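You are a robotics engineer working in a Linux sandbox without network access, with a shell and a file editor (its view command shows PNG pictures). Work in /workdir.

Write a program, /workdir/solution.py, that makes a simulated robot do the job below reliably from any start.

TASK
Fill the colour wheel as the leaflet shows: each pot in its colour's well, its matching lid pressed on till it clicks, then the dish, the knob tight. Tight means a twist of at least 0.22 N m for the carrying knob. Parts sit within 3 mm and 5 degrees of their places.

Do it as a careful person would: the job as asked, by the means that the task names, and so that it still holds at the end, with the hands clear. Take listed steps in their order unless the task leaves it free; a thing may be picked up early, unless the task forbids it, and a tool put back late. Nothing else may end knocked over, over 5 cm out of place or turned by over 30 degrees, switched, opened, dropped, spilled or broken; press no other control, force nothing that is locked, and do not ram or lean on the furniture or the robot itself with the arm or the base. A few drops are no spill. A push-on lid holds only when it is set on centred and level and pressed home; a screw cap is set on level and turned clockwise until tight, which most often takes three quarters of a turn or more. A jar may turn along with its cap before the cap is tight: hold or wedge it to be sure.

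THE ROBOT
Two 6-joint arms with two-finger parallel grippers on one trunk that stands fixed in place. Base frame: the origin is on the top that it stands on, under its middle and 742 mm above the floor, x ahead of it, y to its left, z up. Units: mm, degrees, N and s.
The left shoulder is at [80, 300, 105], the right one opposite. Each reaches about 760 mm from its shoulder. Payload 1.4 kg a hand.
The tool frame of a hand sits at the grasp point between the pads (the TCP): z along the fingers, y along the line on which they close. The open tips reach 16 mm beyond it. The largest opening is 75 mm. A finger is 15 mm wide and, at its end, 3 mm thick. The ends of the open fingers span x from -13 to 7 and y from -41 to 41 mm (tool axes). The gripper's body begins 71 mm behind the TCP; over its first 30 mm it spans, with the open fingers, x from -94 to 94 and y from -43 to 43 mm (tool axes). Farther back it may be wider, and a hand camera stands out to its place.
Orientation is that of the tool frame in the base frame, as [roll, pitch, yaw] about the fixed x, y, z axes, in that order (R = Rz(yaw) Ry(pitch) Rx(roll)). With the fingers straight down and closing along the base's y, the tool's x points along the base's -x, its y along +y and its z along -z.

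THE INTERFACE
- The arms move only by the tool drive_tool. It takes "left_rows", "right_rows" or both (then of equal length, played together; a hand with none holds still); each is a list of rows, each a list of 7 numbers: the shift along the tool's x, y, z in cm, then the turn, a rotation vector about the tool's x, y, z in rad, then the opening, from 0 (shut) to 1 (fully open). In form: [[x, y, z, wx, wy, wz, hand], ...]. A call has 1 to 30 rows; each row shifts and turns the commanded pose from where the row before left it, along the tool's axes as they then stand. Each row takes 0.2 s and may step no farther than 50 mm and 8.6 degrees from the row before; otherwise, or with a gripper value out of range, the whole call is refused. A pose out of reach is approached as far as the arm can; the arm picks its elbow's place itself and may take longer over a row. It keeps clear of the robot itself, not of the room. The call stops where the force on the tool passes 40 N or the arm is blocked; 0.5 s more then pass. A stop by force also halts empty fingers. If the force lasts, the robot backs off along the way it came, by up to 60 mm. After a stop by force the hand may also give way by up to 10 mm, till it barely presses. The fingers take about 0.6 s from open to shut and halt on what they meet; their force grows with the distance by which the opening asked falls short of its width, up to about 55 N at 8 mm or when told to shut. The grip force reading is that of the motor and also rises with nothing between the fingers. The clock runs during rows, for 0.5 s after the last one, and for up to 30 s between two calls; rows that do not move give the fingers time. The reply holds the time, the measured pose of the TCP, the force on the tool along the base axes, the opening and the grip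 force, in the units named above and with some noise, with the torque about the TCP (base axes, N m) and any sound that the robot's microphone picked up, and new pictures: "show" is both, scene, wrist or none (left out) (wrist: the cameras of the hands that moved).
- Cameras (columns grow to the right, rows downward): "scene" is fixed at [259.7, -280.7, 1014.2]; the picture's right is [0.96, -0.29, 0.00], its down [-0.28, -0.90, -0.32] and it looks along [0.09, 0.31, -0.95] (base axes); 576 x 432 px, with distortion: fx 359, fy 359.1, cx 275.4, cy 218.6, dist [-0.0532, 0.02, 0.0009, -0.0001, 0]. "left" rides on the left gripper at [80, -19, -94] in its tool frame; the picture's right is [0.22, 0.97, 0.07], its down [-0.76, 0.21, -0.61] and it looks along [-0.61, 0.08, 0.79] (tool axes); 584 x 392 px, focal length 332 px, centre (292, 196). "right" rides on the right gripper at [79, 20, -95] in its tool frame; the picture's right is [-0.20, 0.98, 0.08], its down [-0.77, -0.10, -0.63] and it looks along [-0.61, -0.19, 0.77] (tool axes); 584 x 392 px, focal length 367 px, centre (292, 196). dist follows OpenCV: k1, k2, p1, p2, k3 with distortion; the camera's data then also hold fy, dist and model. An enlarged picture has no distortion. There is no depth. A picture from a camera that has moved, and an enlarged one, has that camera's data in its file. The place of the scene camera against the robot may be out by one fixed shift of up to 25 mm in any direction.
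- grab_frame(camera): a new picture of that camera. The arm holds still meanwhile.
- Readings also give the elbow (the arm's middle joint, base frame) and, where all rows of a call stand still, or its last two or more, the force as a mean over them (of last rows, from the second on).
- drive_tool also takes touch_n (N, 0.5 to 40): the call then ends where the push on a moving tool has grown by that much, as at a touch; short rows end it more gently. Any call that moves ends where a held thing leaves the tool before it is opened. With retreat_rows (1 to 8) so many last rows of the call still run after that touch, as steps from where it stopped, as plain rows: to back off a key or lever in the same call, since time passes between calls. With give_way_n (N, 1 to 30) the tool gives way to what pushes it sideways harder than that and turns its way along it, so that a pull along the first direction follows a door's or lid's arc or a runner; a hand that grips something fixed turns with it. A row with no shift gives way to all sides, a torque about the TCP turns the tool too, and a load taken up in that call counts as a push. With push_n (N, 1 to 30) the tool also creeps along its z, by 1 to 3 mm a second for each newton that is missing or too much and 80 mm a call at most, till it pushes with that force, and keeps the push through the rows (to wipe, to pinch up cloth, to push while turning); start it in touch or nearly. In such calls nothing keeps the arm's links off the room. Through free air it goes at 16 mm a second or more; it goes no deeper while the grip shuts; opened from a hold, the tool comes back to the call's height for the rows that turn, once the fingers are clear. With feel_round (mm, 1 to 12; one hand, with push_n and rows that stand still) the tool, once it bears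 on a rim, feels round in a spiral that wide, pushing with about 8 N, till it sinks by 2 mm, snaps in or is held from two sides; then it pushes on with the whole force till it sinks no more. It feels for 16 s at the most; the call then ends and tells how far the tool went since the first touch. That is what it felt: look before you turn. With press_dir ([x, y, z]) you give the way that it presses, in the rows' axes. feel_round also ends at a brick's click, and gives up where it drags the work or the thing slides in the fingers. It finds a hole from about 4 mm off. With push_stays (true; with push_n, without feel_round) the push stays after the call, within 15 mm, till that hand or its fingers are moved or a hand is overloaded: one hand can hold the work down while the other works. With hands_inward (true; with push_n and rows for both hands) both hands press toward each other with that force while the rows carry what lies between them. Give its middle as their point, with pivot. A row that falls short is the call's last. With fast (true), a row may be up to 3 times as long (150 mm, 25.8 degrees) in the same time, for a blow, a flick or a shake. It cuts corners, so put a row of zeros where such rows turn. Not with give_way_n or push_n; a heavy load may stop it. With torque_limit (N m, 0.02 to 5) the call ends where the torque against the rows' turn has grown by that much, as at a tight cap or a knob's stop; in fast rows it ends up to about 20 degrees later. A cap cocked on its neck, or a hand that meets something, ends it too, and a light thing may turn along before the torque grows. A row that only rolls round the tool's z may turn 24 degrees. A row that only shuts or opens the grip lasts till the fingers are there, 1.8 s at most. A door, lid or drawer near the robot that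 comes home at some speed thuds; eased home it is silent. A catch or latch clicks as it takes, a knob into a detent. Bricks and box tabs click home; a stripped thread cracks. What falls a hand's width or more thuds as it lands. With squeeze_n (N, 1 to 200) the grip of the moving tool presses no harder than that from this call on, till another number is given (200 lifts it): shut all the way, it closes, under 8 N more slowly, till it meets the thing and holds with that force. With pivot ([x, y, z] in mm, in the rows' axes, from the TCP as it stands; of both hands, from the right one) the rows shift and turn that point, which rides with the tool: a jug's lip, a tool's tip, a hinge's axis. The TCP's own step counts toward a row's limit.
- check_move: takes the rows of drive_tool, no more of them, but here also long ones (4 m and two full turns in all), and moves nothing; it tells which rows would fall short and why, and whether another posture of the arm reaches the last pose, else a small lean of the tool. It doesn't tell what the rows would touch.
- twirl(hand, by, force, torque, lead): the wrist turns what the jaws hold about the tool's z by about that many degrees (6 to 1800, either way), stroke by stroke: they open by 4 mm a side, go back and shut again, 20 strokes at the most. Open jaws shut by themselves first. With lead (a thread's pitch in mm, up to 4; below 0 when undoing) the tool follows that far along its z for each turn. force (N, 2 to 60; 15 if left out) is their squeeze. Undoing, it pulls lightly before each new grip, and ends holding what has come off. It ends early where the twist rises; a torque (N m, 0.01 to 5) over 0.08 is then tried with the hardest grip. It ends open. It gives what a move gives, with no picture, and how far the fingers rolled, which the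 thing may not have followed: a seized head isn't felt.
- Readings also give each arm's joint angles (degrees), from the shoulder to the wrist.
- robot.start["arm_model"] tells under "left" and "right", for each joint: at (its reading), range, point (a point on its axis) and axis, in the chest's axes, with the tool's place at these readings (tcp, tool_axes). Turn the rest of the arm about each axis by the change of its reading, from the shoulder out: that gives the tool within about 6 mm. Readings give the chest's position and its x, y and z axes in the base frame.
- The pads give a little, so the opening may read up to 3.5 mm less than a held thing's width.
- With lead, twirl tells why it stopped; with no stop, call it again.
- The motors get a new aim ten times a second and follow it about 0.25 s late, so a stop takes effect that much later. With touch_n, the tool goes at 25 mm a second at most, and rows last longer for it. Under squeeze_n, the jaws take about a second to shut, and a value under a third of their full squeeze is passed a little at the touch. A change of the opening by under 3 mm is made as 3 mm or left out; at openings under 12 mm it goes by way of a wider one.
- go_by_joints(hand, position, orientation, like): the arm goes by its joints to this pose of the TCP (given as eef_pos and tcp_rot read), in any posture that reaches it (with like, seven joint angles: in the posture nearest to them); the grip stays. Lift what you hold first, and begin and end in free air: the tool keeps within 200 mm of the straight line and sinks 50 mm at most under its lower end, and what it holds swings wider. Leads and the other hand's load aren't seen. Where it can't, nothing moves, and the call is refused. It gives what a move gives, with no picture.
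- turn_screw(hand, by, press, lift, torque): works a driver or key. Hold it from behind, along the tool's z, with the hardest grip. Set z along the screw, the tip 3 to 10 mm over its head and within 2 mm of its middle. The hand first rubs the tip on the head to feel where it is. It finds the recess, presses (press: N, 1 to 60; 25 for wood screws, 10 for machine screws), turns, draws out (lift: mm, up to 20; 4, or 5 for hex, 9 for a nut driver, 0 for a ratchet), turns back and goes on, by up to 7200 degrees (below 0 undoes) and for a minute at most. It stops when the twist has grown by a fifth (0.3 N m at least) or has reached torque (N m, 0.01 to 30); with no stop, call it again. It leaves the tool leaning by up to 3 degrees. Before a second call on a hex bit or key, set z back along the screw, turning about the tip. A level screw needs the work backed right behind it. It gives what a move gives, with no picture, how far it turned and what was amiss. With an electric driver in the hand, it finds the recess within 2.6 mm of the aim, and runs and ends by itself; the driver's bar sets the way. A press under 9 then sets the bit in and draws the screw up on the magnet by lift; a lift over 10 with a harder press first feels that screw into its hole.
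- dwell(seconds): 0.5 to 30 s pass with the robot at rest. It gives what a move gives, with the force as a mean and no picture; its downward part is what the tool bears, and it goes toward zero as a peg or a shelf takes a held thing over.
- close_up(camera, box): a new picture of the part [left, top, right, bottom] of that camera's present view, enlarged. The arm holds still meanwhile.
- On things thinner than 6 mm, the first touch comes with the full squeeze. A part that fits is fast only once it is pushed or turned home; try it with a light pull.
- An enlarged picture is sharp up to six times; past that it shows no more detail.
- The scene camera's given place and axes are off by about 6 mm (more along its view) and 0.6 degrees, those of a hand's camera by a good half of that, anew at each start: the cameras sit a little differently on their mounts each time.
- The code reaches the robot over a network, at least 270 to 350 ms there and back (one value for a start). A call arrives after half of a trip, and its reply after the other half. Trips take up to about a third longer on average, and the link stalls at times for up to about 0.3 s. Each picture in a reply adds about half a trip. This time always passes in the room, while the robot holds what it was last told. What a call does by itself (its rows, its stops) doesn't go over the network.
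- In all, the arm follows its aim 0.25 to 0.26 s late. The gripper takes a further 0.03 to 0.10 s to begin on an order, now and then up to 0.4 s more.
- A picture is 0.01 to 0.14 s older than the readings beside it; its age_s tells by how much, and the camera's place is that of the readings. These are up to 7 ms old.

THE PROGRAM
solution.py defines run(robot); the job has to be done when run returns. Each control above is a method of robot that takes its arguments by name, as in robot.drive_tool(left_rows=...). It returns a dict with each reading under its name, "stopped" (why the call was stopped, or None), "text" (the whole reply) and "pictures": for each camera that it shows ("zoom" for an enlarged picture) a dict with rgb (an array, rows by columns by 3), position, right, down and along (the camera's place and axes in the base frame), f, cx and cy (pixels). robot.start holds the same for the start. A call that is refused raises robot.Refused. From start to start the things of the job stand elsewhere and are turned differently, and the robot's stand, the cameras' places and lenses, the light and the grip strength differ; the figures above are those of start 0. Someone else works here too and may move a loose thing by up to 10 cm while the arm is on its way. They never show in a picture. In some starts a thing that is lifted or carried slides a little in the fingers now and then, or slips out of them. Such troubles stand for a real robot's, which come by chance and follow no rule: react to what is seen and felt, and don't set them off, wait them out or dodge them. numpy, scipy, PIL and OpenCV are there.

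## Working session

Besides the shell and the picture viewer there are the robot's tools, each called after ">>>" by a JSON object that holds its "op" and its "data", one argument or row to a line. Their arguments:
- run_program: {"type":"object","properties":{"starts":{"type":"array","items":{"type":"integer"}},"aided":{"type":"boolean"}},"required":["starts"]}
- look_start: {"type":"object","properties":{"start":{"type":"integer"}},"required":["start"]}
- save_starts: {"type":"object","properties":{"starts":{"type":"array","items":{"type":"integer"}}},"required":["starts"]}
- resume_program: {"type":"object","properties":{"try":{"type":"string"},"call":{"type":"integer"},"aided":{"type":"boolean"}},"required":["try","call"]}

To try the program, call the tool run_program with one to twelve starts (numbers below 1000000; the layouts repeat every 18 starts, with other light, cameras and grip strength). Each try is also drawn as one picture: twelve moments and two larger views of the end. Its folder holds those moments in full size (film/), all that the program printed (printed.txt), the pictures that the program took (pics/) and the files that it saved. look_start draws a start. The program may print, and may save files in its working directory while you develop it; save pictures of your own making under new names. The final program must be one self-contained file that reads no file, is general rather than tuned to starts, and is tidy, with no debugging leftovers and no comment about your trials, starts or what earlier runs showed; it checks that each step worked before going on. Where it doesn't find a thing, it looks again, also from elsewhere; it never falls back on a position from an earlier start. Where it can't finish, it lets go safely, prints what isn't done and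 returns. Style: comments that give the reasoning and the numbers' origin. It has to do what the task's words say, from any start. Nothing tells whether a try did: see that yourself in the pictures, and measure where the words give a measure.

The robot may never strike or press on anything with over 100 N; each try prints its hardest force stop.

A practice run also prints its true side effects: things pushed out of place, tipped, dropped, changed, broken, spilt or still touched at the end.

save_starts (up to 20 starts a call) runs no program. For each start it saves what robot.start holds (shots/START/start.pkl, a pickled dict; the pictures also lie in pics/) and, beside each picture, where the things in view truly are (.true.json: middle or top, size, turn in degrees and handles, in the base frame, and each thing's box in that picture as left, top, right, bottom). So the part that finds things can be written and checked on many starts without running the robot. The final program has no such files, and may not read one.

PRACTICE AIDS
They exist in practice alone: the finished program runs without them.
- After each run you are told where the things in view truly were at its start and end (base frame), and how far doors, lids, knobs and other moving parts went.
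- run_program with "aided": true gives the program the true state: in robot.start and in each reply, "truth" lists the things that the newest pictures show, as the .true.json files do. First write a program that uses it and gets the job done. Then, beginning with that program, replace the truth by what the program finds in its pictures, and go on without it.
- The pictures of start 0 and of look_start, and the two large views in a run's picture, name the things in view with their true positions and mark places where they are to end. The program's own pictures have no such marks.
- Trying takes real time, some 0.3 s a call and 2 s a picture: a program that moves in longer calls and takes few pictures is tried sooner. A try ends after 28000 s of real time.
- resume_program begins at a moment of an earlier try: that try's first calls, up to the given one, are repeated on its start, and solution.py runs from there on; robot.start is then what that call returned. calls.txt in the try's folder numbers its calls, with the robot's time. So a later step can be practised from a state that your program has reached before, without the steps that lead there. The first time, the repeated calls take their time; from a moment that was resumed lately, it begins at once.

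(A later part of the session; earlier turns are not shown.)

```bash
cd /workdir && sed -n 60,520p solution.py
```

```text
    return np.asarray(points, float) @ np.swapaxes(T[..., :3, :3], -1, -2) + origin


def turn_vector(T):
    return Rotation.from_matrix(T[:3, :3]).as_rotvec(degrees=True)


def nudge(T, step):
    """T shifted by step[:3] and turned about its own origin by step[3:], in the outer axes."""
    moved = turn(step[3:]) @ T
    moved[:3, 3] = T[:3, 3] + step[:3]
    return moved


def gap(A, B):
    """The step that nudges A onto B."""
    return np.r_[B[:3, 3] - A[:3, 3], turn_vector(B @ inv(A))]


def angle(a, b):
    return np.degrees(np.arccos(np.clip((unit(a) * unit(b)).sum(-1), -1, 1)))


def heading(v):
    return np.degrees(np.arctan2(v[..., 1], v[..., 0]))


def spoke(degrees):
    """Level unit vector(s) at these headings."""
    t = np.radians(degrees)
    return np.stack([np.cos(t), np.sin(t), 0 * t], -1)


def plan_grid(xs, ys, height):
    return np.stack(np.meshgrid(xs, ys, [height], indexing="ij"), -1)[:, :, 0].astype(float)


def resampled(path, sizes, shares):
    """The points at these shares of a path whose steps have these sizes."""
    gone = np.r_[0, np.cumsum(sizes + 1e-6)]
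    return np.stack([np.interp(shares * gone[-1], gone, column) for column in path.T], -1)


def level(pose):
    """The same place and heading, flat at height 0."""
    return shift(pose[:3, 3] * [1, 1, 0]) @ turn(Z, heading(pose[:3, 0]))


def swung(pose, centre, degrees):
    """Pose(s) turned about an upright axis."""
    return shift(centre) @ turn(Z, degrees) @ shift(-centre) @ pose


def standing(origin, axis=Z):
    """The pose of a round thing with this axis."""
    return shift(origin) @ turn(unit(np.cross(Z, axis) + 1e-7 * X), angle(Z, axis))


# ---------------------------------------------------------------------------
# Kinematics. The link lengths are those of robot.start["arm_model"]. A posture is
# (swing, shoulder, elbow, wrist pitch, wrist side, roll).
# ---------------------------------------------------------------------------

SHOULDER = np.array([20.0, 0, 105])
UPPER_ARM = 264.0
FOREARM = np.array([245.0, 0, 60])
WRIST = 74.0
HAND = np.array([44.0, 0, 166.3])
DOWN = turn(Y, 180)
# The joints' ranges less 3 degrees; the elbow stays off its stretched position at 14 degrees.
JOINT_LOW = np.array([-140, -80, 26, -85, -80, -115])
JOINT_HIGH = np.array([140, 112, 170, 85, 80, 115])


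def links(q):
    """Poses of shoulder, elbow, wrist, hand root and TCP against the arm's foot."""
    swing, lift, bend, pitch, side, roll = np.moveaxis(np.asarray(q, float), -1, 0)
    shoulder = turn(Z, swing) @ shift(SHOULDER) @ turn(Y, lift)
    elbow = shoulder @ shift(UPPER_ARM * Z) @ turn(Y, bend - 90)
    wrist = elbow @ shift(FOREARM) @ turn(Y, pitch - 90)
    root = wrist @ shift(-WRIST * Z) @ turn(X, side) @ turn(Z, roll) @ DOWN
    return shoulder, elbow, wrist, root, root @ shift(HAND)


def forward(q):
    return links(q)[-1]


def backward(T):
    """Posture(s) for TCP pose(s); a pose too far away comes out with the elbow stretched."""
    root = T[..., :3, 3] - T[..., :3, :3] @ HAND
    swing = heading(root)
    M = turn(Z, -swing) @ T @ DOWN
    lean = np.arctan2(M[..., 0, 2], M[..., 2, 2])
    side = -np.arcsin(np.clip(M[..., 1, 2], -1, 1))
    roll = np.arctan2(M[..., 1, 0], M[..., 1, 1])
    out = norm(root[..., :2]) - SHOULDER[0] + WRIST * np.sin(lean)
    up = root[..., 2] - SHOULDER[2] + WRIST * np.cos(lean)
    fore = norm(FOREARM)
    fold = np.arccos(np.clip((out**2 + up**2 - UPPER_ARM**2 - fore**2) / (2 * UPPER_ARM * fore), -1, 1))
    lift = np.arctan2(out, up) - np.arctan2(fore * np.sin(fold), UPPER_ARM + fore * np.cos(fold))
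    bend = fold + np.arctan2(FOREARM[2], FOREARM[0])
    rest = np.degrees([lift, bend, lean + np.pi - lift - bend, side, roll])
    return np.stack([swing, *rest], -1)


def leeway(q):
    """Degrees to the nearest joint limit; below 0 the posture is out of reach."""
    return np.minimum(q - JOINT_LOW, JOINT_HIGH - q).min(-1)


# ---------------------------------------------------------------------------
# Seeing. A thing is measured by sliding the outline of its model onto the edges in a
# hand camera's picture. The scene camera isn't used: the arms often fill its view.
# ---------------------------------------------------------------------------

# A point of an outline. Its tint weighs red, green and blue into a value that rises
# toward "inward"; with a width, the value dips along a line that wide instead, and
# with EITHER_WAY for a width, it may rise or fall.
EITHER_WAY = -1.0
EDGE = np.dtype([("at", float, 3), ("along", float, 3), ("inward", float, 3), ("tint", float, 3), ("width", float)])
AROUND = spoke(np.arange(0, 360, 7.5))
WHITE = np.ones(3) / 3


def edges(at, along, inward, tint, width=0.0):
    made = np.zeros(len(at), EDGE)
    for field, value in zip(EDGE.names, (at, along, inward, tint, width)):
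        made[field] = value
    return made


def ring(radius, height, inward, tint, shown=True, width=0.0):
    whole = edges(radius * AROUND + height * Z, np.cross(Z, AROUND), inward, tint, width)
    return whole[np.broadcast_to(shown, len(whole))]


def carried(pose, outline):
    """An outline, given in this pose's axes, in the outer ones."""
    along, inward = (outline[way] @ pose[:3, :3].T for way in ("along", "inward"))
    return edges(apply(pose, outline["at"]), along, inward, outline["tint"], outline["width"])


def flanks(eye, radius, low, high, tint):
    """The two straight sides of a cylinder's silhouette."""
    heights = np.arange(low + 2, high - 1, 2.5)[:, None] * Z
    half = np.degrees(np.arccos(min(1, radius / max(norm(eye[:2]), 1))))
    sides = [edges(radius * out + heights, Z, -out, tint) for out in spoke(heading(eye) + np.array([-half, half]))]
    return np.concatenate(sides)[:None if half > 45 else 0]


def cylinder_end(eye, radius, height, facing, tint, width=0.0):
    """The arc of a cylinder's silhouette at its end that faces up (1) or down (-1)."""
    near = AROUND @ eye > radius
    if (eye[2] - height) * facing > 0:
        return ring(radius, height, -AROUND, tint, ~near, width)
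    return ring(radius, height, -facing * Z, tint, near, width)


def chroma(rgb):
    """Colour less its grey part. Its direction outlasts shade and glare."""
    return rgb - rgb.mean(-1, keepdims=True)


def saturation(rgb):
    """Table, mat and walls stay under 0.25 in this measure."""
    return norm(chroma(rgb)) / (rgb.max(-1) + 15)


def hue_tint(degrees):
    return unit(np.cos(np.radians(np.asarray(degrees)[..., None] - [0, 120, 240])))


def sample(image, pixels):
    if not pixels.size:
        return np.zeros(pixels.shape[:2] + image.shape[2:])
    grid = pixels.astype(np.float32)
    return cv2.remap(image, grid[..., 0], grid[..., 1], cv2.INTER_LINEAR, borderMode=cv2.BORDER_REPLICATE)


class View:
    """A picture, its camera's pose, and a mask of where nothing known blocks the sight."""

    def __init__(self, picture, pose, balance):
        self.rgb = (picture["rgb"] * balance).astype(np.float32)
        self.focal = picture["f"]
        self.centre = np.array([picture["cx"], picture["cy"]]) - 0.5  # counted from a pixel's middle
        self.pose = pose
        self.clear = np.zeros(self.rgb.shape[:2], np.float32)
        self.clear[3:-3, 3:-3] = 1

    @property
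    def eye(self):
        return self.pose[:3, 3]

    def pixels(self, points):
        ahead = apply(inv(self.pose), points)
        return ahead[..., :2] / np.maximum(ahead[..., 2:], 5) * self.focal + self.centre

    def sees(self, points):
        return sample(self.clear, self.pixels(points).reshape(1, -1, 2))[0] > 0.5

    def colours(self, points):
        """The colours at those of these points that are in sight."""
        return sample(self.rgb, self.pixels(points)[None])[0][self.sees(points)]

    def rings(self, pose, radii, tint):
        """The strength of a tint's light (the picture's gamma undone) on rings about a pose, along the spokes in sight."""
        pixels = self.pixels(apply(pose, radii[:, None, None] * AROUND))
        return np.maximum(sample(self.rgb, pixels) ** 2.2 @ tint, 1)[:, sample(self.clear, pixels).min(0) > 0.5]

    def behind(self, bodies, border=3):
        """This view with convex bodies, given by their corners, masked out."""
        view = copy.copy(self)
        view.clear = self.clear.copy()
        for corners in bodies:
            if apply(inv(self.pose), corners)[:, 2].max() > 5:
                hull = cv2.convexHull(self.pixels(corners).round().astype(np.int32))
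                cv2.fillConvexPoly(view.clear, hull, 0)
                cv2.polylines(view.clear, [hull], True, 0, 2 * border)
        return view

    def hues(self):
        """Each pixel's chroma direction, faded out where it is nearly grey or blocked."""
        rgb = cv2.GaussianBlur(self.rgb, (0, 0), 0.8)
        weight = np.clip((saturation(rgb) - 0.17) / 0.12, 0, 1) * self.clear
        return unit(chroma(rgb)) * weight[..., None]

    def slid(self, outline, pose, extent):
        """The pose, slid level by up to extent, in which most of the outline parts two different colours."""
        outline = carried(pose, outline[outline["width"] == 0])
        steps = plan_grid(*[np.arange(-extent, extent + 1, 2.5)] * 2, 0).reshape(-1, 1, 3)
        inner, outer = (self.pixels(outline["at"] + steps + depth * outline["inward"]) for depth in (2, -2))
        rises = ((sample(self.rgb, inner) - sample(self.rgb, outer)) * outline["tint"]).sum(-1)
        return shift(steps[(np.tanh(rises / 15) * sample(self.clear, inner)).sum(1).argmax(), 0]) @ pose

    def find(self, outline, pose, reach):
        """Looks for each visible point's edge within reach (mm) across it.

        Gives the points, the pixels of their edges, the normals there, and which were found.
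        """
        outline = outline[self.sees(apply(pose, outline["at"]))]
        if not len(outline):
            return np.zeros((0, 3)), np.zeros((0, 2)), np.zeros((0, 2)), np.zeros(0, bool)
        at, width = outline["at"], outline["width"]
        here = self.pixels(apply(pose, at))
        along, inward = (10 * (self.pixels(apply(pose, at + 0.1 * outline[way])) - here) for way in ("along", "inward"))
        normal = unit(along[:, ::-1] * [1, -1])
        stretch = (normal * inward).sum(1)
        normal[stretch < 0] *= -1
        span = np.clip(reach * self.focal / norm(apply(pose, at) - self.eye), 2, 30)
        # Steps of half a pixel; wide lines get longer ones, so that one filter suits all.
        step = np.maximum(0.5, width * abs(stretch) / 4)
        count = int(2 * span.max()) + 8
        offsets = step[:, None] * np.arange(-count, count + 1)
        rgb = sample(self.rgb, here[:, None] + normal[:, None] * offsets[..., None])
        # Edges are picked by how they look, then placed by the light itself (the picture's gamma undone),
        # since blur shifts their look toward the dark side.
        values = (np.array([rgb, rgb**2.2]) * outline["tint"][:, None]).sum(-1)
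        rises = np.where(width[:, None] > 0, 4 * gaussian_filter1d(values, 2, order=2), gaussian_filter1d(values, 1.6, order=1))
        look, light = np.where(width[:, None] == EITHER_WAY, abs(rises), rises)
        peaks = (look == maximum_filter1d(look, 3)) & (abs(offsets) <= span[:, None])
        liking = peaks * look / (1 + (offsets / span[:, None]) ** 2)
        rows, best = np.arange(len(at)), liking[:, 4:-4].argmax(1) + 4
        best += np.argmax([light[rows, best + k] for k in range(-2, 3)], 0) - 2
        before, peak, after = (light[rows, best + k] for k in (-1, 0, 1))
        between = np.clip(0.5 * (before - after) / np.minimum(before - 2 * peak + after, -1e-6), -1, 1)
        # Grain alone gives responses of up to about 1.
        return at, here + normal * (offsets[rows, best] + between * step)[:, None], normal, liking.max(1) > 1.3


def fit(outline, views, pose, spread, reach):
    """Slides an outline (a function of the camera's place) onto the pictures' edges.

    spread is how far the pose may be out, as (x, y, z, three turns); reach how far off its
    edges are sought at first. Gives the pose, the edge points met and those in sight.
    """
    start = pose
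    stiffness = np.diag(np.asarray(spread, float) ** -2.0)
    for span in np.geomspace(reach, 0.8, 3 + int(np.log2(reach))):
        sightings = [(view, *view.find(outline(apply(inv(pose), view.eye)), pose, span)) for view in views]
        for _ in range(4):
            system, pull, met, seen = stiffness.copy(), stiffness @ gap(pose, start), 0, 0
            for view, at, pixels, normal, found in sightings:
                points = apply(pose, at)
                now = view.pixels(points)
                miss = ((pixels - now) * normal).sum(1)
                depth = np.maximum(apply(inv(view.pose), points)[:, 2], 5)
                slope = np.c_[normal * view.focal, -((now - view.centre) * normal).sum(1)]
                slope = slope / depth[:, None] @ view.pose[:3, :3].T
                jacobian = np.c_[slope, np.radians(np.cross(points - pose[:3, 3], slope))]
                usual = np.maximum(0.6, 0.3 * span * view.focal / depth)
                weight = found / (1 + (miss / usual) ** 2) / usual
                system += jacobian.T * weight @ jacobian
                pull += jacobian.T @ (weight * miss)
                met += (found & (abs(miss) < 1.5 * usual)).sum()
                seen += len(at)
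            pose = nudge(pose, np.linalg.solve(system, pull))
    return pose, met, seen


# ---------------------------------------------------------------------------
# The things. Their sizes were measured in close-up pictures; a kit is larger or smaller
# as a whole by a few percent. Each pose lies in the middle of the thing's underside.
# ---------------------------------------------------------------------------

# In the leaflet's order, which runs clockwise round the wheel.
COLOURS = ("red", "orange", "yellow", "green", "teal", "blue", "purple", "pink")
TINTS = hue_tint([352, 22, 47, 115, 172, 228, 275, 328])
BROWN = hue_tint(16)


class Thing:
    SOLIDS = []  # (radius, foot, top) of the cylinders that it is made of; the first is gripped
    GRIP = 0.0  # how far above its underside the fingertips end
    ENTRY = 0.0  # how far above its place it first meets what it goes onto
    REST = 0.0  # how far above its place it rests until it is pressed or turned home
    PERIOD = 0  # the turn after which it looks the same; 0 if it is round
    DOUBT = (4.0, 2.0)  # how far the camera may err about it in the hand, along and across the line of sight
    BIAS = 0.0  # how much farther off it looks there than it is

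    def __init__(self, name, tint=WHITE, base=None, seat=(0, 0, 0)):
        self.name, self.tint = name, tint
        self.base, self.seat = base, np.array(seat, float)  # what it goes onto, and where on that
        self.scale = 1.0
        self.pose = None  # None while it is lost or held
        self.last_seen = np.zeros(3)
        self.home = False
        self.fallen = False  # then it may rest on anything, at any slant

    def outline(self, eye):
        outline = np.concatenate(self.sketch(eye / self.scale))
        outline["at"] *= self.scale
        return outline

    @property
    def solids(self):
        return np.array(self.SOLIDS) * self.scale

    @property
    def width(self):
        return 2 * self.solids[0, 0]

    @property
    def radius(self):
        return self.solids[:, 0].max()

    @property
    def height(self):
        return self.solids[:, 2].max()

    @property
    def place(self):
        """The pose that it is to end in."""
        return self.base.pose @ shift(self.seat * self.scale)

    def lose(self):
        if self.pose is not None:
            self.last_seen = self.pose[:3, 3]
        self.pose, self.home = None, False

    def is_on(self, pose):
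        """Whether in this pose it is on its place, if not yet pressed or turned home."""
        offset = (pose - self.place)[:3, 3]
        return norm(offset[:2]) < 5 and offset[2] < self.REST + 3 and angle(pose[:3, 2], Z) < 7

    def oriented(self, view, pose):
        """This pose, with what the outline leaves open (the way up, the turn) taken from a close view."""
        return pose

    def turning(self, pose):
        """The turn about its axis that this pose lacks to match its place."""
        lack = heading(self.place[:3, 0]) - heading(pose[:3, 0])
        return self.PERIOD and (lack + self.PERIOD / 2) % self.PERIOD - self.PERIOD / 2

    def middle(self, pose=None):
        return apply(self.pose if pose is None else pose, self.height / 2 * Z)

    def bodies(self, pose=None):
        rims = [np.r_[radius * AROUND + low * Z, radius * AROUND + high * Z] for radius, low, high in self.solids]
        return [apply(self.pose if pose is None else pose, rim) for rim in rims]

    def skin(self, eye):
        """Points on its coloured side that face the camera."""
        radius, low, high = self.solids[0]
        facing = spoke(heading(eye) + np.arange(-50, 51, 10))
        return np.concatenate([radius * facing + height * Z for height in np.linspace(low, high, 7)[2:5]])

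    def likeness(self, view):
        """How much each pixel looks like it. Neighbouring colours lie 24 degrees of hue apart."""
        hues = view.hues()
        return norm(hues) * np.clip((20 - angle(hues, self.tint)) / 10, 0, 1)


class Pot(Thing):
    SOLIDS = [(19.9, 0, 31), (17.7, 31, 37)]
    GRIP, ENTRY = 18.5, 11.0

    def sketch(self, eye):
        parts = [cylinder_end(eye, 20, 1.4, -1, self.tint), flanks(eye, 20, 1.5, 28, self.tint),
                 ring(19.8, 29, -Z, self.tint, AROUND @ eye > 25), cylinder_end(eye, 17.3, 37, 1, WHITE, EITHER_WAY)]
        if eye[2] > 45:
            # The paint lies 6 below the mouth, whose near rim hides a part of it.
            paint = 16.3 * AROUND + 30.7 * Z
            at_mouth = paint + (eye - paint) * 6.3 / (eye[2] - 30.7)
            parts += [ring(16.3, 30.7, -AROUND, self.tint, norm(at_mouth[:, :2]) < 15.5),
                      ring(16, 36.9, -AROUND, self.tint - WHITE / 2, AROUND @ eye > 16)]
        if eye[2] < -20:
            parts[:1] = cylinder_end(eye, 19, 0.3, -1, self.tint), ring(19.6, 0.3, -AROUND, WHITE, AROUND @ eye > 20, EITHER_WAY)
        return parts


class Cap(Thing):
    """A thing whose outline is the same either way up."""

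    def shade(self, view, pose):
        """For the spokes in sight, how little light comes from where this pose has the hollow underside."""
        raise NotImplementedError

    def twin(self, pose):
        return pose @ shift(self.solids[0, 1:].sum() * Z) @ DOWN

    def oriented(self, view, pose):
        """A hollow gives back under 0.45 of the light, a top over 0.6, as does a hollow from a low angle."""
        flipped = self.twin(pose)
        for under, over in ((pose, flipped), (flipped, pose)):
            slant = angle(-under[:3, 2], view.eye - under[:3, 3])
            if slant < 72:
                shades = self.shade(view, under)
                if len(shades) < 20:
                    return pose
                return under if np.median(shades) < 0.5 else over if slant < 62 else pose
        return flipped if self.boss(view, flipped) > self.boss(view, pose) + 0.05 else pose

    def boss(self, view, pose):
        """How much its own colour carries on below the gripped part, seen from the side (0 to 1)."""
        radius, low, _ = self.solids[0]
        eye = apply(inv(pose), view.eye)
        rim = np.sign(eye[2] - low) * radius * spoke(heading(eye) + np.arange(-24, 25, 6))
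        inside, near, far = sample(view.rgb, view.pixels(apply(pose, [rim + share * low * Z for share in (1.5, 0.8, -0.4)])))
        return np.mean(norm(near - far) / (norm(near - far) + norm(near - inside) + 1))


class Lid(Cap):
    SOLIDS = [(21.3, 0, 12.6)]
    GRIP, ENTRY, REST = 2.5, 6.8, 2.0
    DOUBT, BIAS = (3.0, 1.5), 1.1

    def sketch(self, eye):
        parts = [cylinder_end(eye, 21.5, -0.1, -1, self.tint), flanks(eye, 21.3, 0, 11.8, self.tint),
                 cylinder_end(eye, 20.8, 12.3, 1, self.tint)]
        if norm(eye) < 160 and angle(eye, Z) < 58:
            # From above, its silhouette hardly tells its tilt; in the hand, the bright line of its bevel does.
            parts.append(ring(20.7, 12, unit(Z - AROUND), -WHITE, AROUND @ eye > 25, 1.8))
        return parts

    def skin(self, eye):
        return np.concatenate([radius * AROUND[::3] + self.height * Z for radius in (6, 13)])

    def shade(self, view, pose):
        rings = view.rings(pose, self.scale * np.arange(6, 20.5, 0.75), self.tint)
```

```bash
cd /workdir && sed -n 520,900p solution.py
```

```text
        rings = view.rings(pose, self.scale * np.arange(6, 20.5, 0.75), self.tint)
        rings = gaussian_filter1d(rings, 1, mode="wrap")
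        return rings[:-4].min(0) / rings[-3:].max(0)


class Dish(Thing):
    SOLIDS = [(15.3, 0, 23.4), (75, 0, 15.8)]
    GRIP, ENTRY, PERIOD = 13.0, 32.6, 45  # it is held by its hub, above its eight ribs
    DOUBT = (5.5, 5.5)

    def sketch(self, eye):
        # From low down, the hub hides the far side of the rim.
        shown = (eye[2] > 17) & ((eye[2] > 50) | (angle(AROUND, -eye * [1, 1, 0]) > 22))
        return [cylinder_end(eye, 74, 4, -1, WHITE), ring(75, 15.8, -AROUND, WHITE, shown),
                ring(71.5, 15.8, AROUND, WHITE, shown), ring(4.35, 23.4, AROUND, WHITE, eye[2] > 30)[::2]]

    def oriented(self, view, pose):
        """The leaflet shows the ribs pointing at the wells. Their tops, 10.2 up, are thin bright lines."""
        headings = np.arange(0, 360, 0.5)
        pixels = view.pixels(apply(pose, self.scale * (np.arange(30, 60, 3)[:, None, None] * spoke(headings) + 10.2 * Z)))
        ridges = -gaussian_filter1d(sample(view.rgb, pixels) @ WHITE, 3, order=2, mode="wrap")
        ridges *= minimum_filter1d(sample(view.clear, pixels), 15, mode="wrap")
        return pose @ turn(Z, headings[ridges.sum(0).reshape(8, -1).sum(0).argmax()])

    def likeness(self, view):
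        """Table and wall may be as white as it is, but they have no ribs and rim."""
        light = cv2.GaussianBlur(view.rgb, (0, 0), 1).min(-1)
        lines = view.clear * (cv2.morphologyEx(light, cv2.MORPH_TOPHAT, np.ones((9, 9))) > 18)
        white = view.clear * np.clip((light - 70) / 40, 0, 1) * (norm(chroma(view.rgb)) < 0.15 * light)
        return white * np.minimum(cv2.GaussianBlur(lines * white, (0, 0), 10) / 0.05, 1)


class Knob(Cap):
    SOLIDS = [(17.8, 6, 27.4), (12, 0, 6)]
    GRIP, ENTRY, REST = 9.0, 9.2, 6.9
    BIAS = -1.8

    def sketch(self, eye):
        parts = [cylinder_end(eye, 17.3, 6.2, -1, self.tint), flanks(eye, 17.5, 6, 26, self.tint),
                 cylinder_end(eye, 16.6, 27.6, 1, self.tint)]
        if eye[2] > 40:
            # Its top is lighter or darker than its side, as the light falls.
            parts.append(ring(16.1, 27.6, -AROUND, WHITE, AROUND @ eye > 25, EITHER_WAY))
        return parts

    def skin(self, eye):
        """Points inside it, so that they serve whichever way it lies."""
        return np.concatenate([9 * AROUND[::3] + height * Z for height in (12, 21)])

    def shade(self, view, pose):
        """The bore is narrow and easily missed, so its darkest part counts for all."""
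        rings = view.rings(pose @ shift(Z), np.array([1, 2.5, 4, 7, 8.5]), WHITE)
        return 2 * np.percentile(np.append(rings[:3], 1), 15) / rings[3:].mean(0)

    def likeness(self, view):
        """Brown is a dark, dull orange."""
        rgb = cv2.GaussianBlur(view.rgb, (0, 0), 1.2)
        dull = np.clip((saturation(rgb) - 0.12) / 0.08, 0, 1) * np.clip((160 - rgb.max(-1)) / 40, 0, 1)
        return view.clear * dull * np.clip((22 - angle(chroma(rgb), BROWN)) / 10, 0, 1)


class Wheel(Thing):
    FACE, WELL_FLOOR, COLLAR, STUD = 26.7, 15.7, 67.7, 100.3
    WELLS = 81.5 * spoke(-45 * np.arange(8))
    SOLIDS = [(111, 0, FACE), (17, FACE, COLLAR), (5, COLLAR, STUD)]

    def sketch(self, eye):
        parts = []
        for k, tint in enumerate(TINTS):
            well = ring(21.3, self.FACE, AROUND, tint)[::2]
            well["at"] += self.WELLS[k]
            border, rim = spoke(22.5 - 45 * k), spoke(np.arange(-18, 19, 3) - 45 * k)
            line = np.arange(32, 105, 5)[:, None] * border + self.FACE * Z
            parts += [well, edges(line, border, np.cross(Z, border), unit(tint + TINTS[k - 1]), 2.0),
                      edges(108.4 * rim + self.FACE * Z, np.cross(Z, rim), -rim, tint)]
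        return parts

    def sector(self, k):
        """The corners of the kth colour's part of the face."""
        return apply(self.pose, self.scale * (np.r_[111 * spoke(np.linspace(-23, 23, 5) - 45 * k), [0 * Z]] + self.FACE * Z))

    def spot(self, view, around, extent, turns):
        """Matches the sectors' hues in a plan of the picture; gives the best pose near around."""
        wide, near = np.arange(-extent - 108, extent + 109, 4), np.arange(-108, 109, 4)
        hues = sample(view.hues(), view.pixels(apply(around, plan_grid(wide, wide, self.FACE))))
        face = plan_grid(near, near, 0)
        matches = []
        for yaw in turns:
            sector = np.round((yaw - heading(face)) / 45).astype(int) % 8
            in_well = norm(face - apply(turn(Z, yaw), self.WELLS)[sector]) < 21
            painted = (norm(face) > 25) & (norm(face) < 107) & ~in_well
            pattern = painted[..., None] * (TINTS[sector] - TINTS.mean(0))
            likeness = cv2.matchTemplate(hues, pattern.astype(np.float32), cv2.TM_CCORR)
            i, j = np.unravel_index(likeness.argmax(), likeness.shape)
            matches.append((likeness.max(), 4 * i - extent, 4 * j - extent, yaw))
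        _, x, y, yaw = max(matches)
        return around @ shift([x, y, 0]) @ turn(Z, yaw)


# ---------------------------------------------------------------------------
# An arm. Its readings are degrees and millimetres out, so it carries its own corrections,
# which Scene.calibrate finds from pictures of the wheel.
# ---------------------------------------------------------------------------

WIDEST = 75.0
# Friction holds each joint this many degrees behind its command.
STICTION = np.array([0.07, 0.18, 0.15, 0.5, 0.5, 0.55])
# Measured by pressing on the table: 450 N m / rad at the big joints, 11 at the wrist; here in N mm / degree^2.
STIFFNESS = np.array([137, 137, 137, 3.5, 3.5, 3.5])
# Raised over its own foot, out of the other arm's way.
PARKED = np.array([0.0, -10, 50, 80, 0, 0])
# A finger is a wedge with its front edge at x = 7. Traced in the hand cameras' pictures,
# from the tip up: (z, x of the back edge, thickness).
FINGER = np.array([(16, -4.3, 2.7), (11, -9.7, 3.4), (0, -17.9, 4.9), (-12, -26.9, 7), (-24, -45, 12), (-35, -62, 16.7), (-48, -92, 26)])
PADDING = 0.65  # the pads stand this far proud of the fingers
# The point of the pads that goes on a thing's axis: 4.5 short of the tip, mid-wedge.
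PAD = np.array([0, 0, 11.5])
# Balls (x, y, z, radius) that cover the links in the scene camera's pictures, in the axes of wrist and elbow.
WRIST_BALLS = np.array([(68, 0, -WRIST, 45)])
FOREARM_BALLS = np.array([(0, 0, 0, 75), (20, 0, 55, 65), (95, 0, 60, 55), (170, 0, 60, 52), (*FOREARM, 55)])


def finger_corners(width):
    """The corners of both fingers and of the rail that carries them, in the tool frame."""
    corners = np.array([(x, width / 2 + PADDING + y, z) for z, back, thick in FINGER for x in (back, 7) for y in (0, thick)])
    rail = np.array([(x, y, z) for x in (-92, 9) for y in (-66, 66) for z in (-80, -50)])
    return corners, corners * [1, -1, 1], rail


def open_fingers(eye):
    """The open fingers' silhouette: down the back edge, over the tip and up the outer edge."""
    knots = np.array([(back, 0, z) for z, back, _ in FINGER[3::-1]] + [(6, 0, 16), (6, 2.7, 16)]
                     + [(7, thick, z) for z, _, thick in FINGER[2:6]]) + (WIDEST / 2 + PADDING) * Y
    inwards = [Y] * 4 + [-Z] + [-Y] * 4
    return np.concatenate([edges(np.linspace(a, b, 6)[1:-1] * mirror, unit(b - a) * mirror, inward * mirror, -WHITE)
                           for a, b, inward in zip(knots, knots[1:], inwards) for mirror in (1, 1 - 2 * Y)])


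def hand_balls(width, camera):
    """Balls (x, y, z, radius) that fill the hand. Those far from the tips have 4 mm to spare."""
    balls = [(x, side * (width / 2 + PADDING + thick / 2), z - 1.5, thick / 2)
             for (z, back, thick), count in zip(FINGER, (2, 3, 4, 4, 4, 4, 5))
             for x in np.linspace(back + thick / 2, 7 - thick / 2, count) for side in (-1, 1)]
    balls += [(x, y, -69, 21) for x in (-80, -55, -30, -5) for y in (-31, 0, 31)]
    balls += [(-44, 0, -110, 38), (-44, 0, -166, 52), (-78, 0, -94, 24)]
    housing = apply(camera, -12 * Z)
    balls += [(*housing, 24), (45, housing[1], -113, 16), (15, housing[1], -116, 16)]
    return np.array(balls)


def camera_pose(picture):
    pose = shift(picture["position"])
    pose[:3, :3] = Rotation.from_matrix(np.c_[picture["right"], picture["down"], picture["along"]]).as_matrix()
    return pose


def paced(path):
    """Rows along a path of postures, slow at both ends and well within 50 mm and 8.6 degrees each."""
    poses = forward(path)
    steps = inv(poses[:-1]) @ poses[1:]
    turns = np.degrees(Rotation.from_matrix(steps[:, :3, :3]).magnitude())
    sizes = np.max([norm(steps[:, :3, 3]) / 24, turns / 4.5, abs(np.diff(path, axis=0)).max(1) / 5], 0)
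    return resampled(path, sizes, np.sin(np.linspace(0, np.pi / 2, int(sizes.sum()) + 3)[1:]) ** 2)


class Arm:
    def __init__(self, robot, side):
        self.robot, self.side = robot, side
        self.mount = shift([*robot.start["arm_model"][side]["point"][0][:2], 0])
        self.foot = self.mount
        self.offsets = np.zeros(6)
        self.lag = np.zeros(6)
        self.balance = np.ones(3)
        self.opening = WIDEST
        self.station = PARKED  # where it stays while the other arm moves
        self.load = self.hold = None  # the held thing and its pose in the tool frame
        self.shunned = []  # postures that have been tried for the present part
        self.clicks = 0  # how many it has heard
        self.read(robot.start)
        self.camera = self.bracket = inv(self.tool) @ camera_pose(robot.start["pictures"][side])

    def read(self, reply):
        pose = shift(reply[self.side + "_eef_pos"])
        pose[:3, :3] = Rotation.from_euler("xyz", reply[self.side + "_tcp_rot"], degrees=True).as_matrix()
        self.q = backward(inv(self.mount) @ pose)
        self.width = reply[self.side + "_width"]
        self.pictures = dict(reply["pictures"])
        self.force = np.array(reply.get(self.side + "_mean force", reply[self.side + "_ft_force"]))
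        self.twist = reply[self.side + "_torque"][2]
        return reply

    def pose(self, q):
        return self.foot @ forward(q + self.offsets)

    def posture(self, pose):
        return backward(inv(self.foot) @ pose) - self.offsets

    @property
    def tool(self):
        return self.pose(self.q)

    @property
    def held(self):
        return self.tool @ self.hold

    @property
    def seated(self):
        """Whether its load has got to its place."""
        return self.clicks or self.load.is_on(self.held)

    def balls(self, q, width, laden):
        """Centres and radii of balls that fill the hand, the forearm and, if laden, the load."""
        _, elbow, wrist, _, tool = (self.foot @ link for link in links(q + self.offsets))
        hand = hand_balls(width, self.camera)
        if laden and self.load:
            hand = np.r_[hand, np.pad(np.concatenate(self.load.bodies(self.hold))[::3], ((0, 0), (0, 1)))]
        centres = [apply(link, balls[:, :3]) for link, balls in ((tool, hand), (wrist, WRIST_BALLS), (elbow, FOREARM_BALLS))]
        return np.concatenate(centres, -2), np.r_[hand, WRIST_BALLS, FOREARM_BALLS][:, 3]

    def stump(self):
        """Its foot plate and first joints, as cylinders (pose, radius, low, high), as large as check_move takes them to be."""
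        plate = [(self.foot @ shift(y * Y), 45, 0, 62) for y in (-72, -24, 24, 72)]
        return plate + [(self.foot, 52, 0, 140)]

    def limbs(self, q):
        """The rest of the arm in this posture, as cylinders."""
        shoulder, elbow, wrist, _, tool = (self.foot @ link for link in links(q + self.offsets))
        forearm = standing(elbow[:3, 3], wrist[:3, 3] - elbow[:3, 3])
        return [(shoulder, 48, 0, 305), (forearm, 45, 0, 295), (tool, 105, -230, -45), (tool, 60, -45, 16)]

    def view(self, picture, past_fingers=True):
        view = View(picture, self.tool @ self.camera, self.balance)
        if past_fingers:
            view = view.behind([apply(self.tool, corners) for corners in finger_corners(self.width)], 5)
            view = view.behind(self.load.bodies(self.held) if self.load else [])
        view.arm, view.q = self, self.q
        return view

    def picture(self):
        """The picture that came with the last move, or else a new one."""
        if self.side not in self.pictures:
            self.play([self.q], show="wrist")
        return self.pictures.pop(self.side)

    def look(self):
        return self.view(self.picture())

    def find_fingers(self, views):
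        """Corrects the camera's seat by the open fingers, which alone are dark in all these views."""
        view = copy.copy(views[0])
        brightest = np.max([view.rgb for view in views], (0, 3))
        view.rgb = np.dstack([np.minimum(brightest, 130)] * 3)
        view.pose, view.clear = self.bracket, np.ones_like(view.clear)
        seat, met, seen = fit(open_fingers, [view], np.eye(4), [8] * 3 + [0.3] * 3, 12)
        if met > 0.7 * seen:
            self.camera = self.bracket = inv(seat) @ self.bracket

    def send(self, aims, **options):
        """Takes the commanded posture from the first of these through the others, one a row."""
        poses = forward(aims)
        rows = [np.r_[step[:3, 3] / 10, np.radians(turn_vector(step)), self.opening / WIDEST].tolist()
                for step in inv(poses[:-1]) @ poses[1:]]
        for first in range(0, len(rows), 30):
            try:
                reply = self.read(self.robot.drive_tool(**{self.side + "_rows": rows[first:first + 30]}, **options))
            except self.robot.Refused as refusal:
                raise Trouble(f"a move was refused ({refusal})") from refusal
            self.clicks += "snap" in reply["text"]
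            if self.load and self.width < self.load.width - 10:
                lost, self.load = self.load, None
                lost.last_seen, lost.fallen = self.tool[:3, 3], True
                raise Trouble(f"the {lost.name} slipped out")
            if reply["stopped"]:
                return reply
        if "out of reach" in reply["text"] and norm((forward(self.q) - poses[-1])[:3, 3]) > 8:
            raise Trouble("the robot was in its own way")
        return reply

    def play(self, postures, **options):
        """Drives through these postures. Gives the last reply."""
        aims, before = [self.q + self.lag], self.q
        for q in postures:
            # Leading each joint by its friction makes a long move end within about 2 mm.
            self.lag = np.clip(self.lag + 0.1 * (q - before), -STICTION, STICTION)
            aims.append(q + self.lag)
            before = q
        return self.send(aims, **options)

    def line(self, *poses, pace=8.0, rest=0, **options):
        """Goes straight through these poses, by pace mm a row, and rests for some rows."""
        path = []
        for start, end in zip((self.tool, *poses), poses):
            step = gap(start, end)
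            count = int(max(norm(step[:3]) / pace, norm(step[3:]) / 4)) + 1
            path += [nudge(start, step * (k + 1) / count) for k in range(count)]
        postures = self.posture(np.array(path + path[-1:] * rest))
        if leeway(postures).min() < min(-2.5, leeway(self.q) - 0.5):
            raise Trouble("a pose is out of reach")
        return self.play(postures, **options)

    def shift_by(self, *steps, pace=2.0, **options):
        """Fine steps of the TCP or the load, by the three big joints alone, since the wrist sticks most."""
        tip = self.hold if self.load else np.eye(4)
        postures, aim = [self.q], (self.tool @ tip)[:3, 3]
        for step in steps:
            count = int(norm(step) / pace) + 1
            for _ in range(count):
                aim = aim + step / count
                here, *beside = (self.pose(postures[-1] + 0.1 * np.eye(4, 6, -1)) @ tip)[:, :3, 3]
                slopes = 10 * (beside - here)
                turns = np.linalg.solve(slopes @ slopes.T + 0.05 * np.eye(3), slopes @ (aim - here))
                postures.append(postures[-1] + np.r_[turns, 0, 0, 0])
        return self.play(postures[1:] + postures[-1:], **options)

    def settle(self, point, within):
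        """Creeps up on a point close by, but not against a push."""
        rest = self.force
        for _ in range(4):
            step = point - self.tool[:3, 3]
            if norm(step) > within and norm(self.force - rest) < 9:
                self.shift_by(np.clip(0.85 * step, -3, 3))

    def fingers(self, opening, **options):
        self.opening = min(opening, WIDEST)
        return self.play([self.q] * 2, **options)

    def bear_down(self, force):
        """Presses down harder and harder until something clicks, then eases off.

        Left alone, the soft wrist would send up to half of the push sideways, so each joint
        is led by as much as it gives under a push that is plumb.
        """
        start = aim = self.q + self.lag
        rest, clicks = self.force, self.clicks
        for share in (0.3, 0.55, 0.75, 0.9, 1, 1, 1):
            slopes = 10 * (apply(self.pose(self.q + 0.1 * np.eye(6)), [PAD])[:, 0] - apply(self.tool, PAD))
            step = slopes @ np.clip(self.force - rest - share * force * Z, -10, 10) / STIFFNESS
            if self.send(aim + np.minimum(np.arange(6) / 3, 1)[:, None] * step)["stopped"]:
                return  # after a stop the robot has eased off by itself
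            aim = aim + step
            if self.clicks > clicks:
                break
        self.send(np.linspace(aim, start, 8))

    def press(self, force, rows, then=(), **options):
        """Creeps straight down (up, for a force below 0) until it pushes that hard; then goes on through some poses.

        In free air it goes 1.6 mm a row.
        """
        way = (-np.sign(force) * self.tool[2, :3]).tolist()
        return self.play([self.q] * rows + [self.posture(pose) for pose in then], push_n=abs(force), press_dir=way, **options)

    def touch_down(self, force, depth, **options):
        """Lowers the load until it bears on something, which is to be expected this far below."""
        for rows in (5 + max(int(depth / 2), 0), 5, 5):
            self.press(force, rows, **options)
            if self.force[2] > 0.4 * force:
                break


# ---------------------------------------------------------------------------
# The scene. Its origin is where the wheel first stands, on top of the mat.
# ---------------------------------------------------------------------------

TABLE = -11.3  # the mat's thickness
SURE = 0.45  # a true outline meets edges along 0.6 to 0.9 of its length, a false one along up to 0.4


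def box_distance(beyond):
    """Signed distance to a box, from how far a point lies beyond each pair of its sides."""
    return norm(np.maximum(beyond, 0)) + np.minimum(beyond.max(-1), 0)


def cylinder_distance(points, radius, low, high):
    heights = points[..., 2]
    return box_distance(np.stack([np.hypot(points[..., 0], points[..., 1]) - radius, np.maximum(low - heights, heights - high)], -1))


def convincing(met, seen):
    """The share of an outline that met edges, marked down where little of it was in sight."""
    return met / (seen + 12)
```

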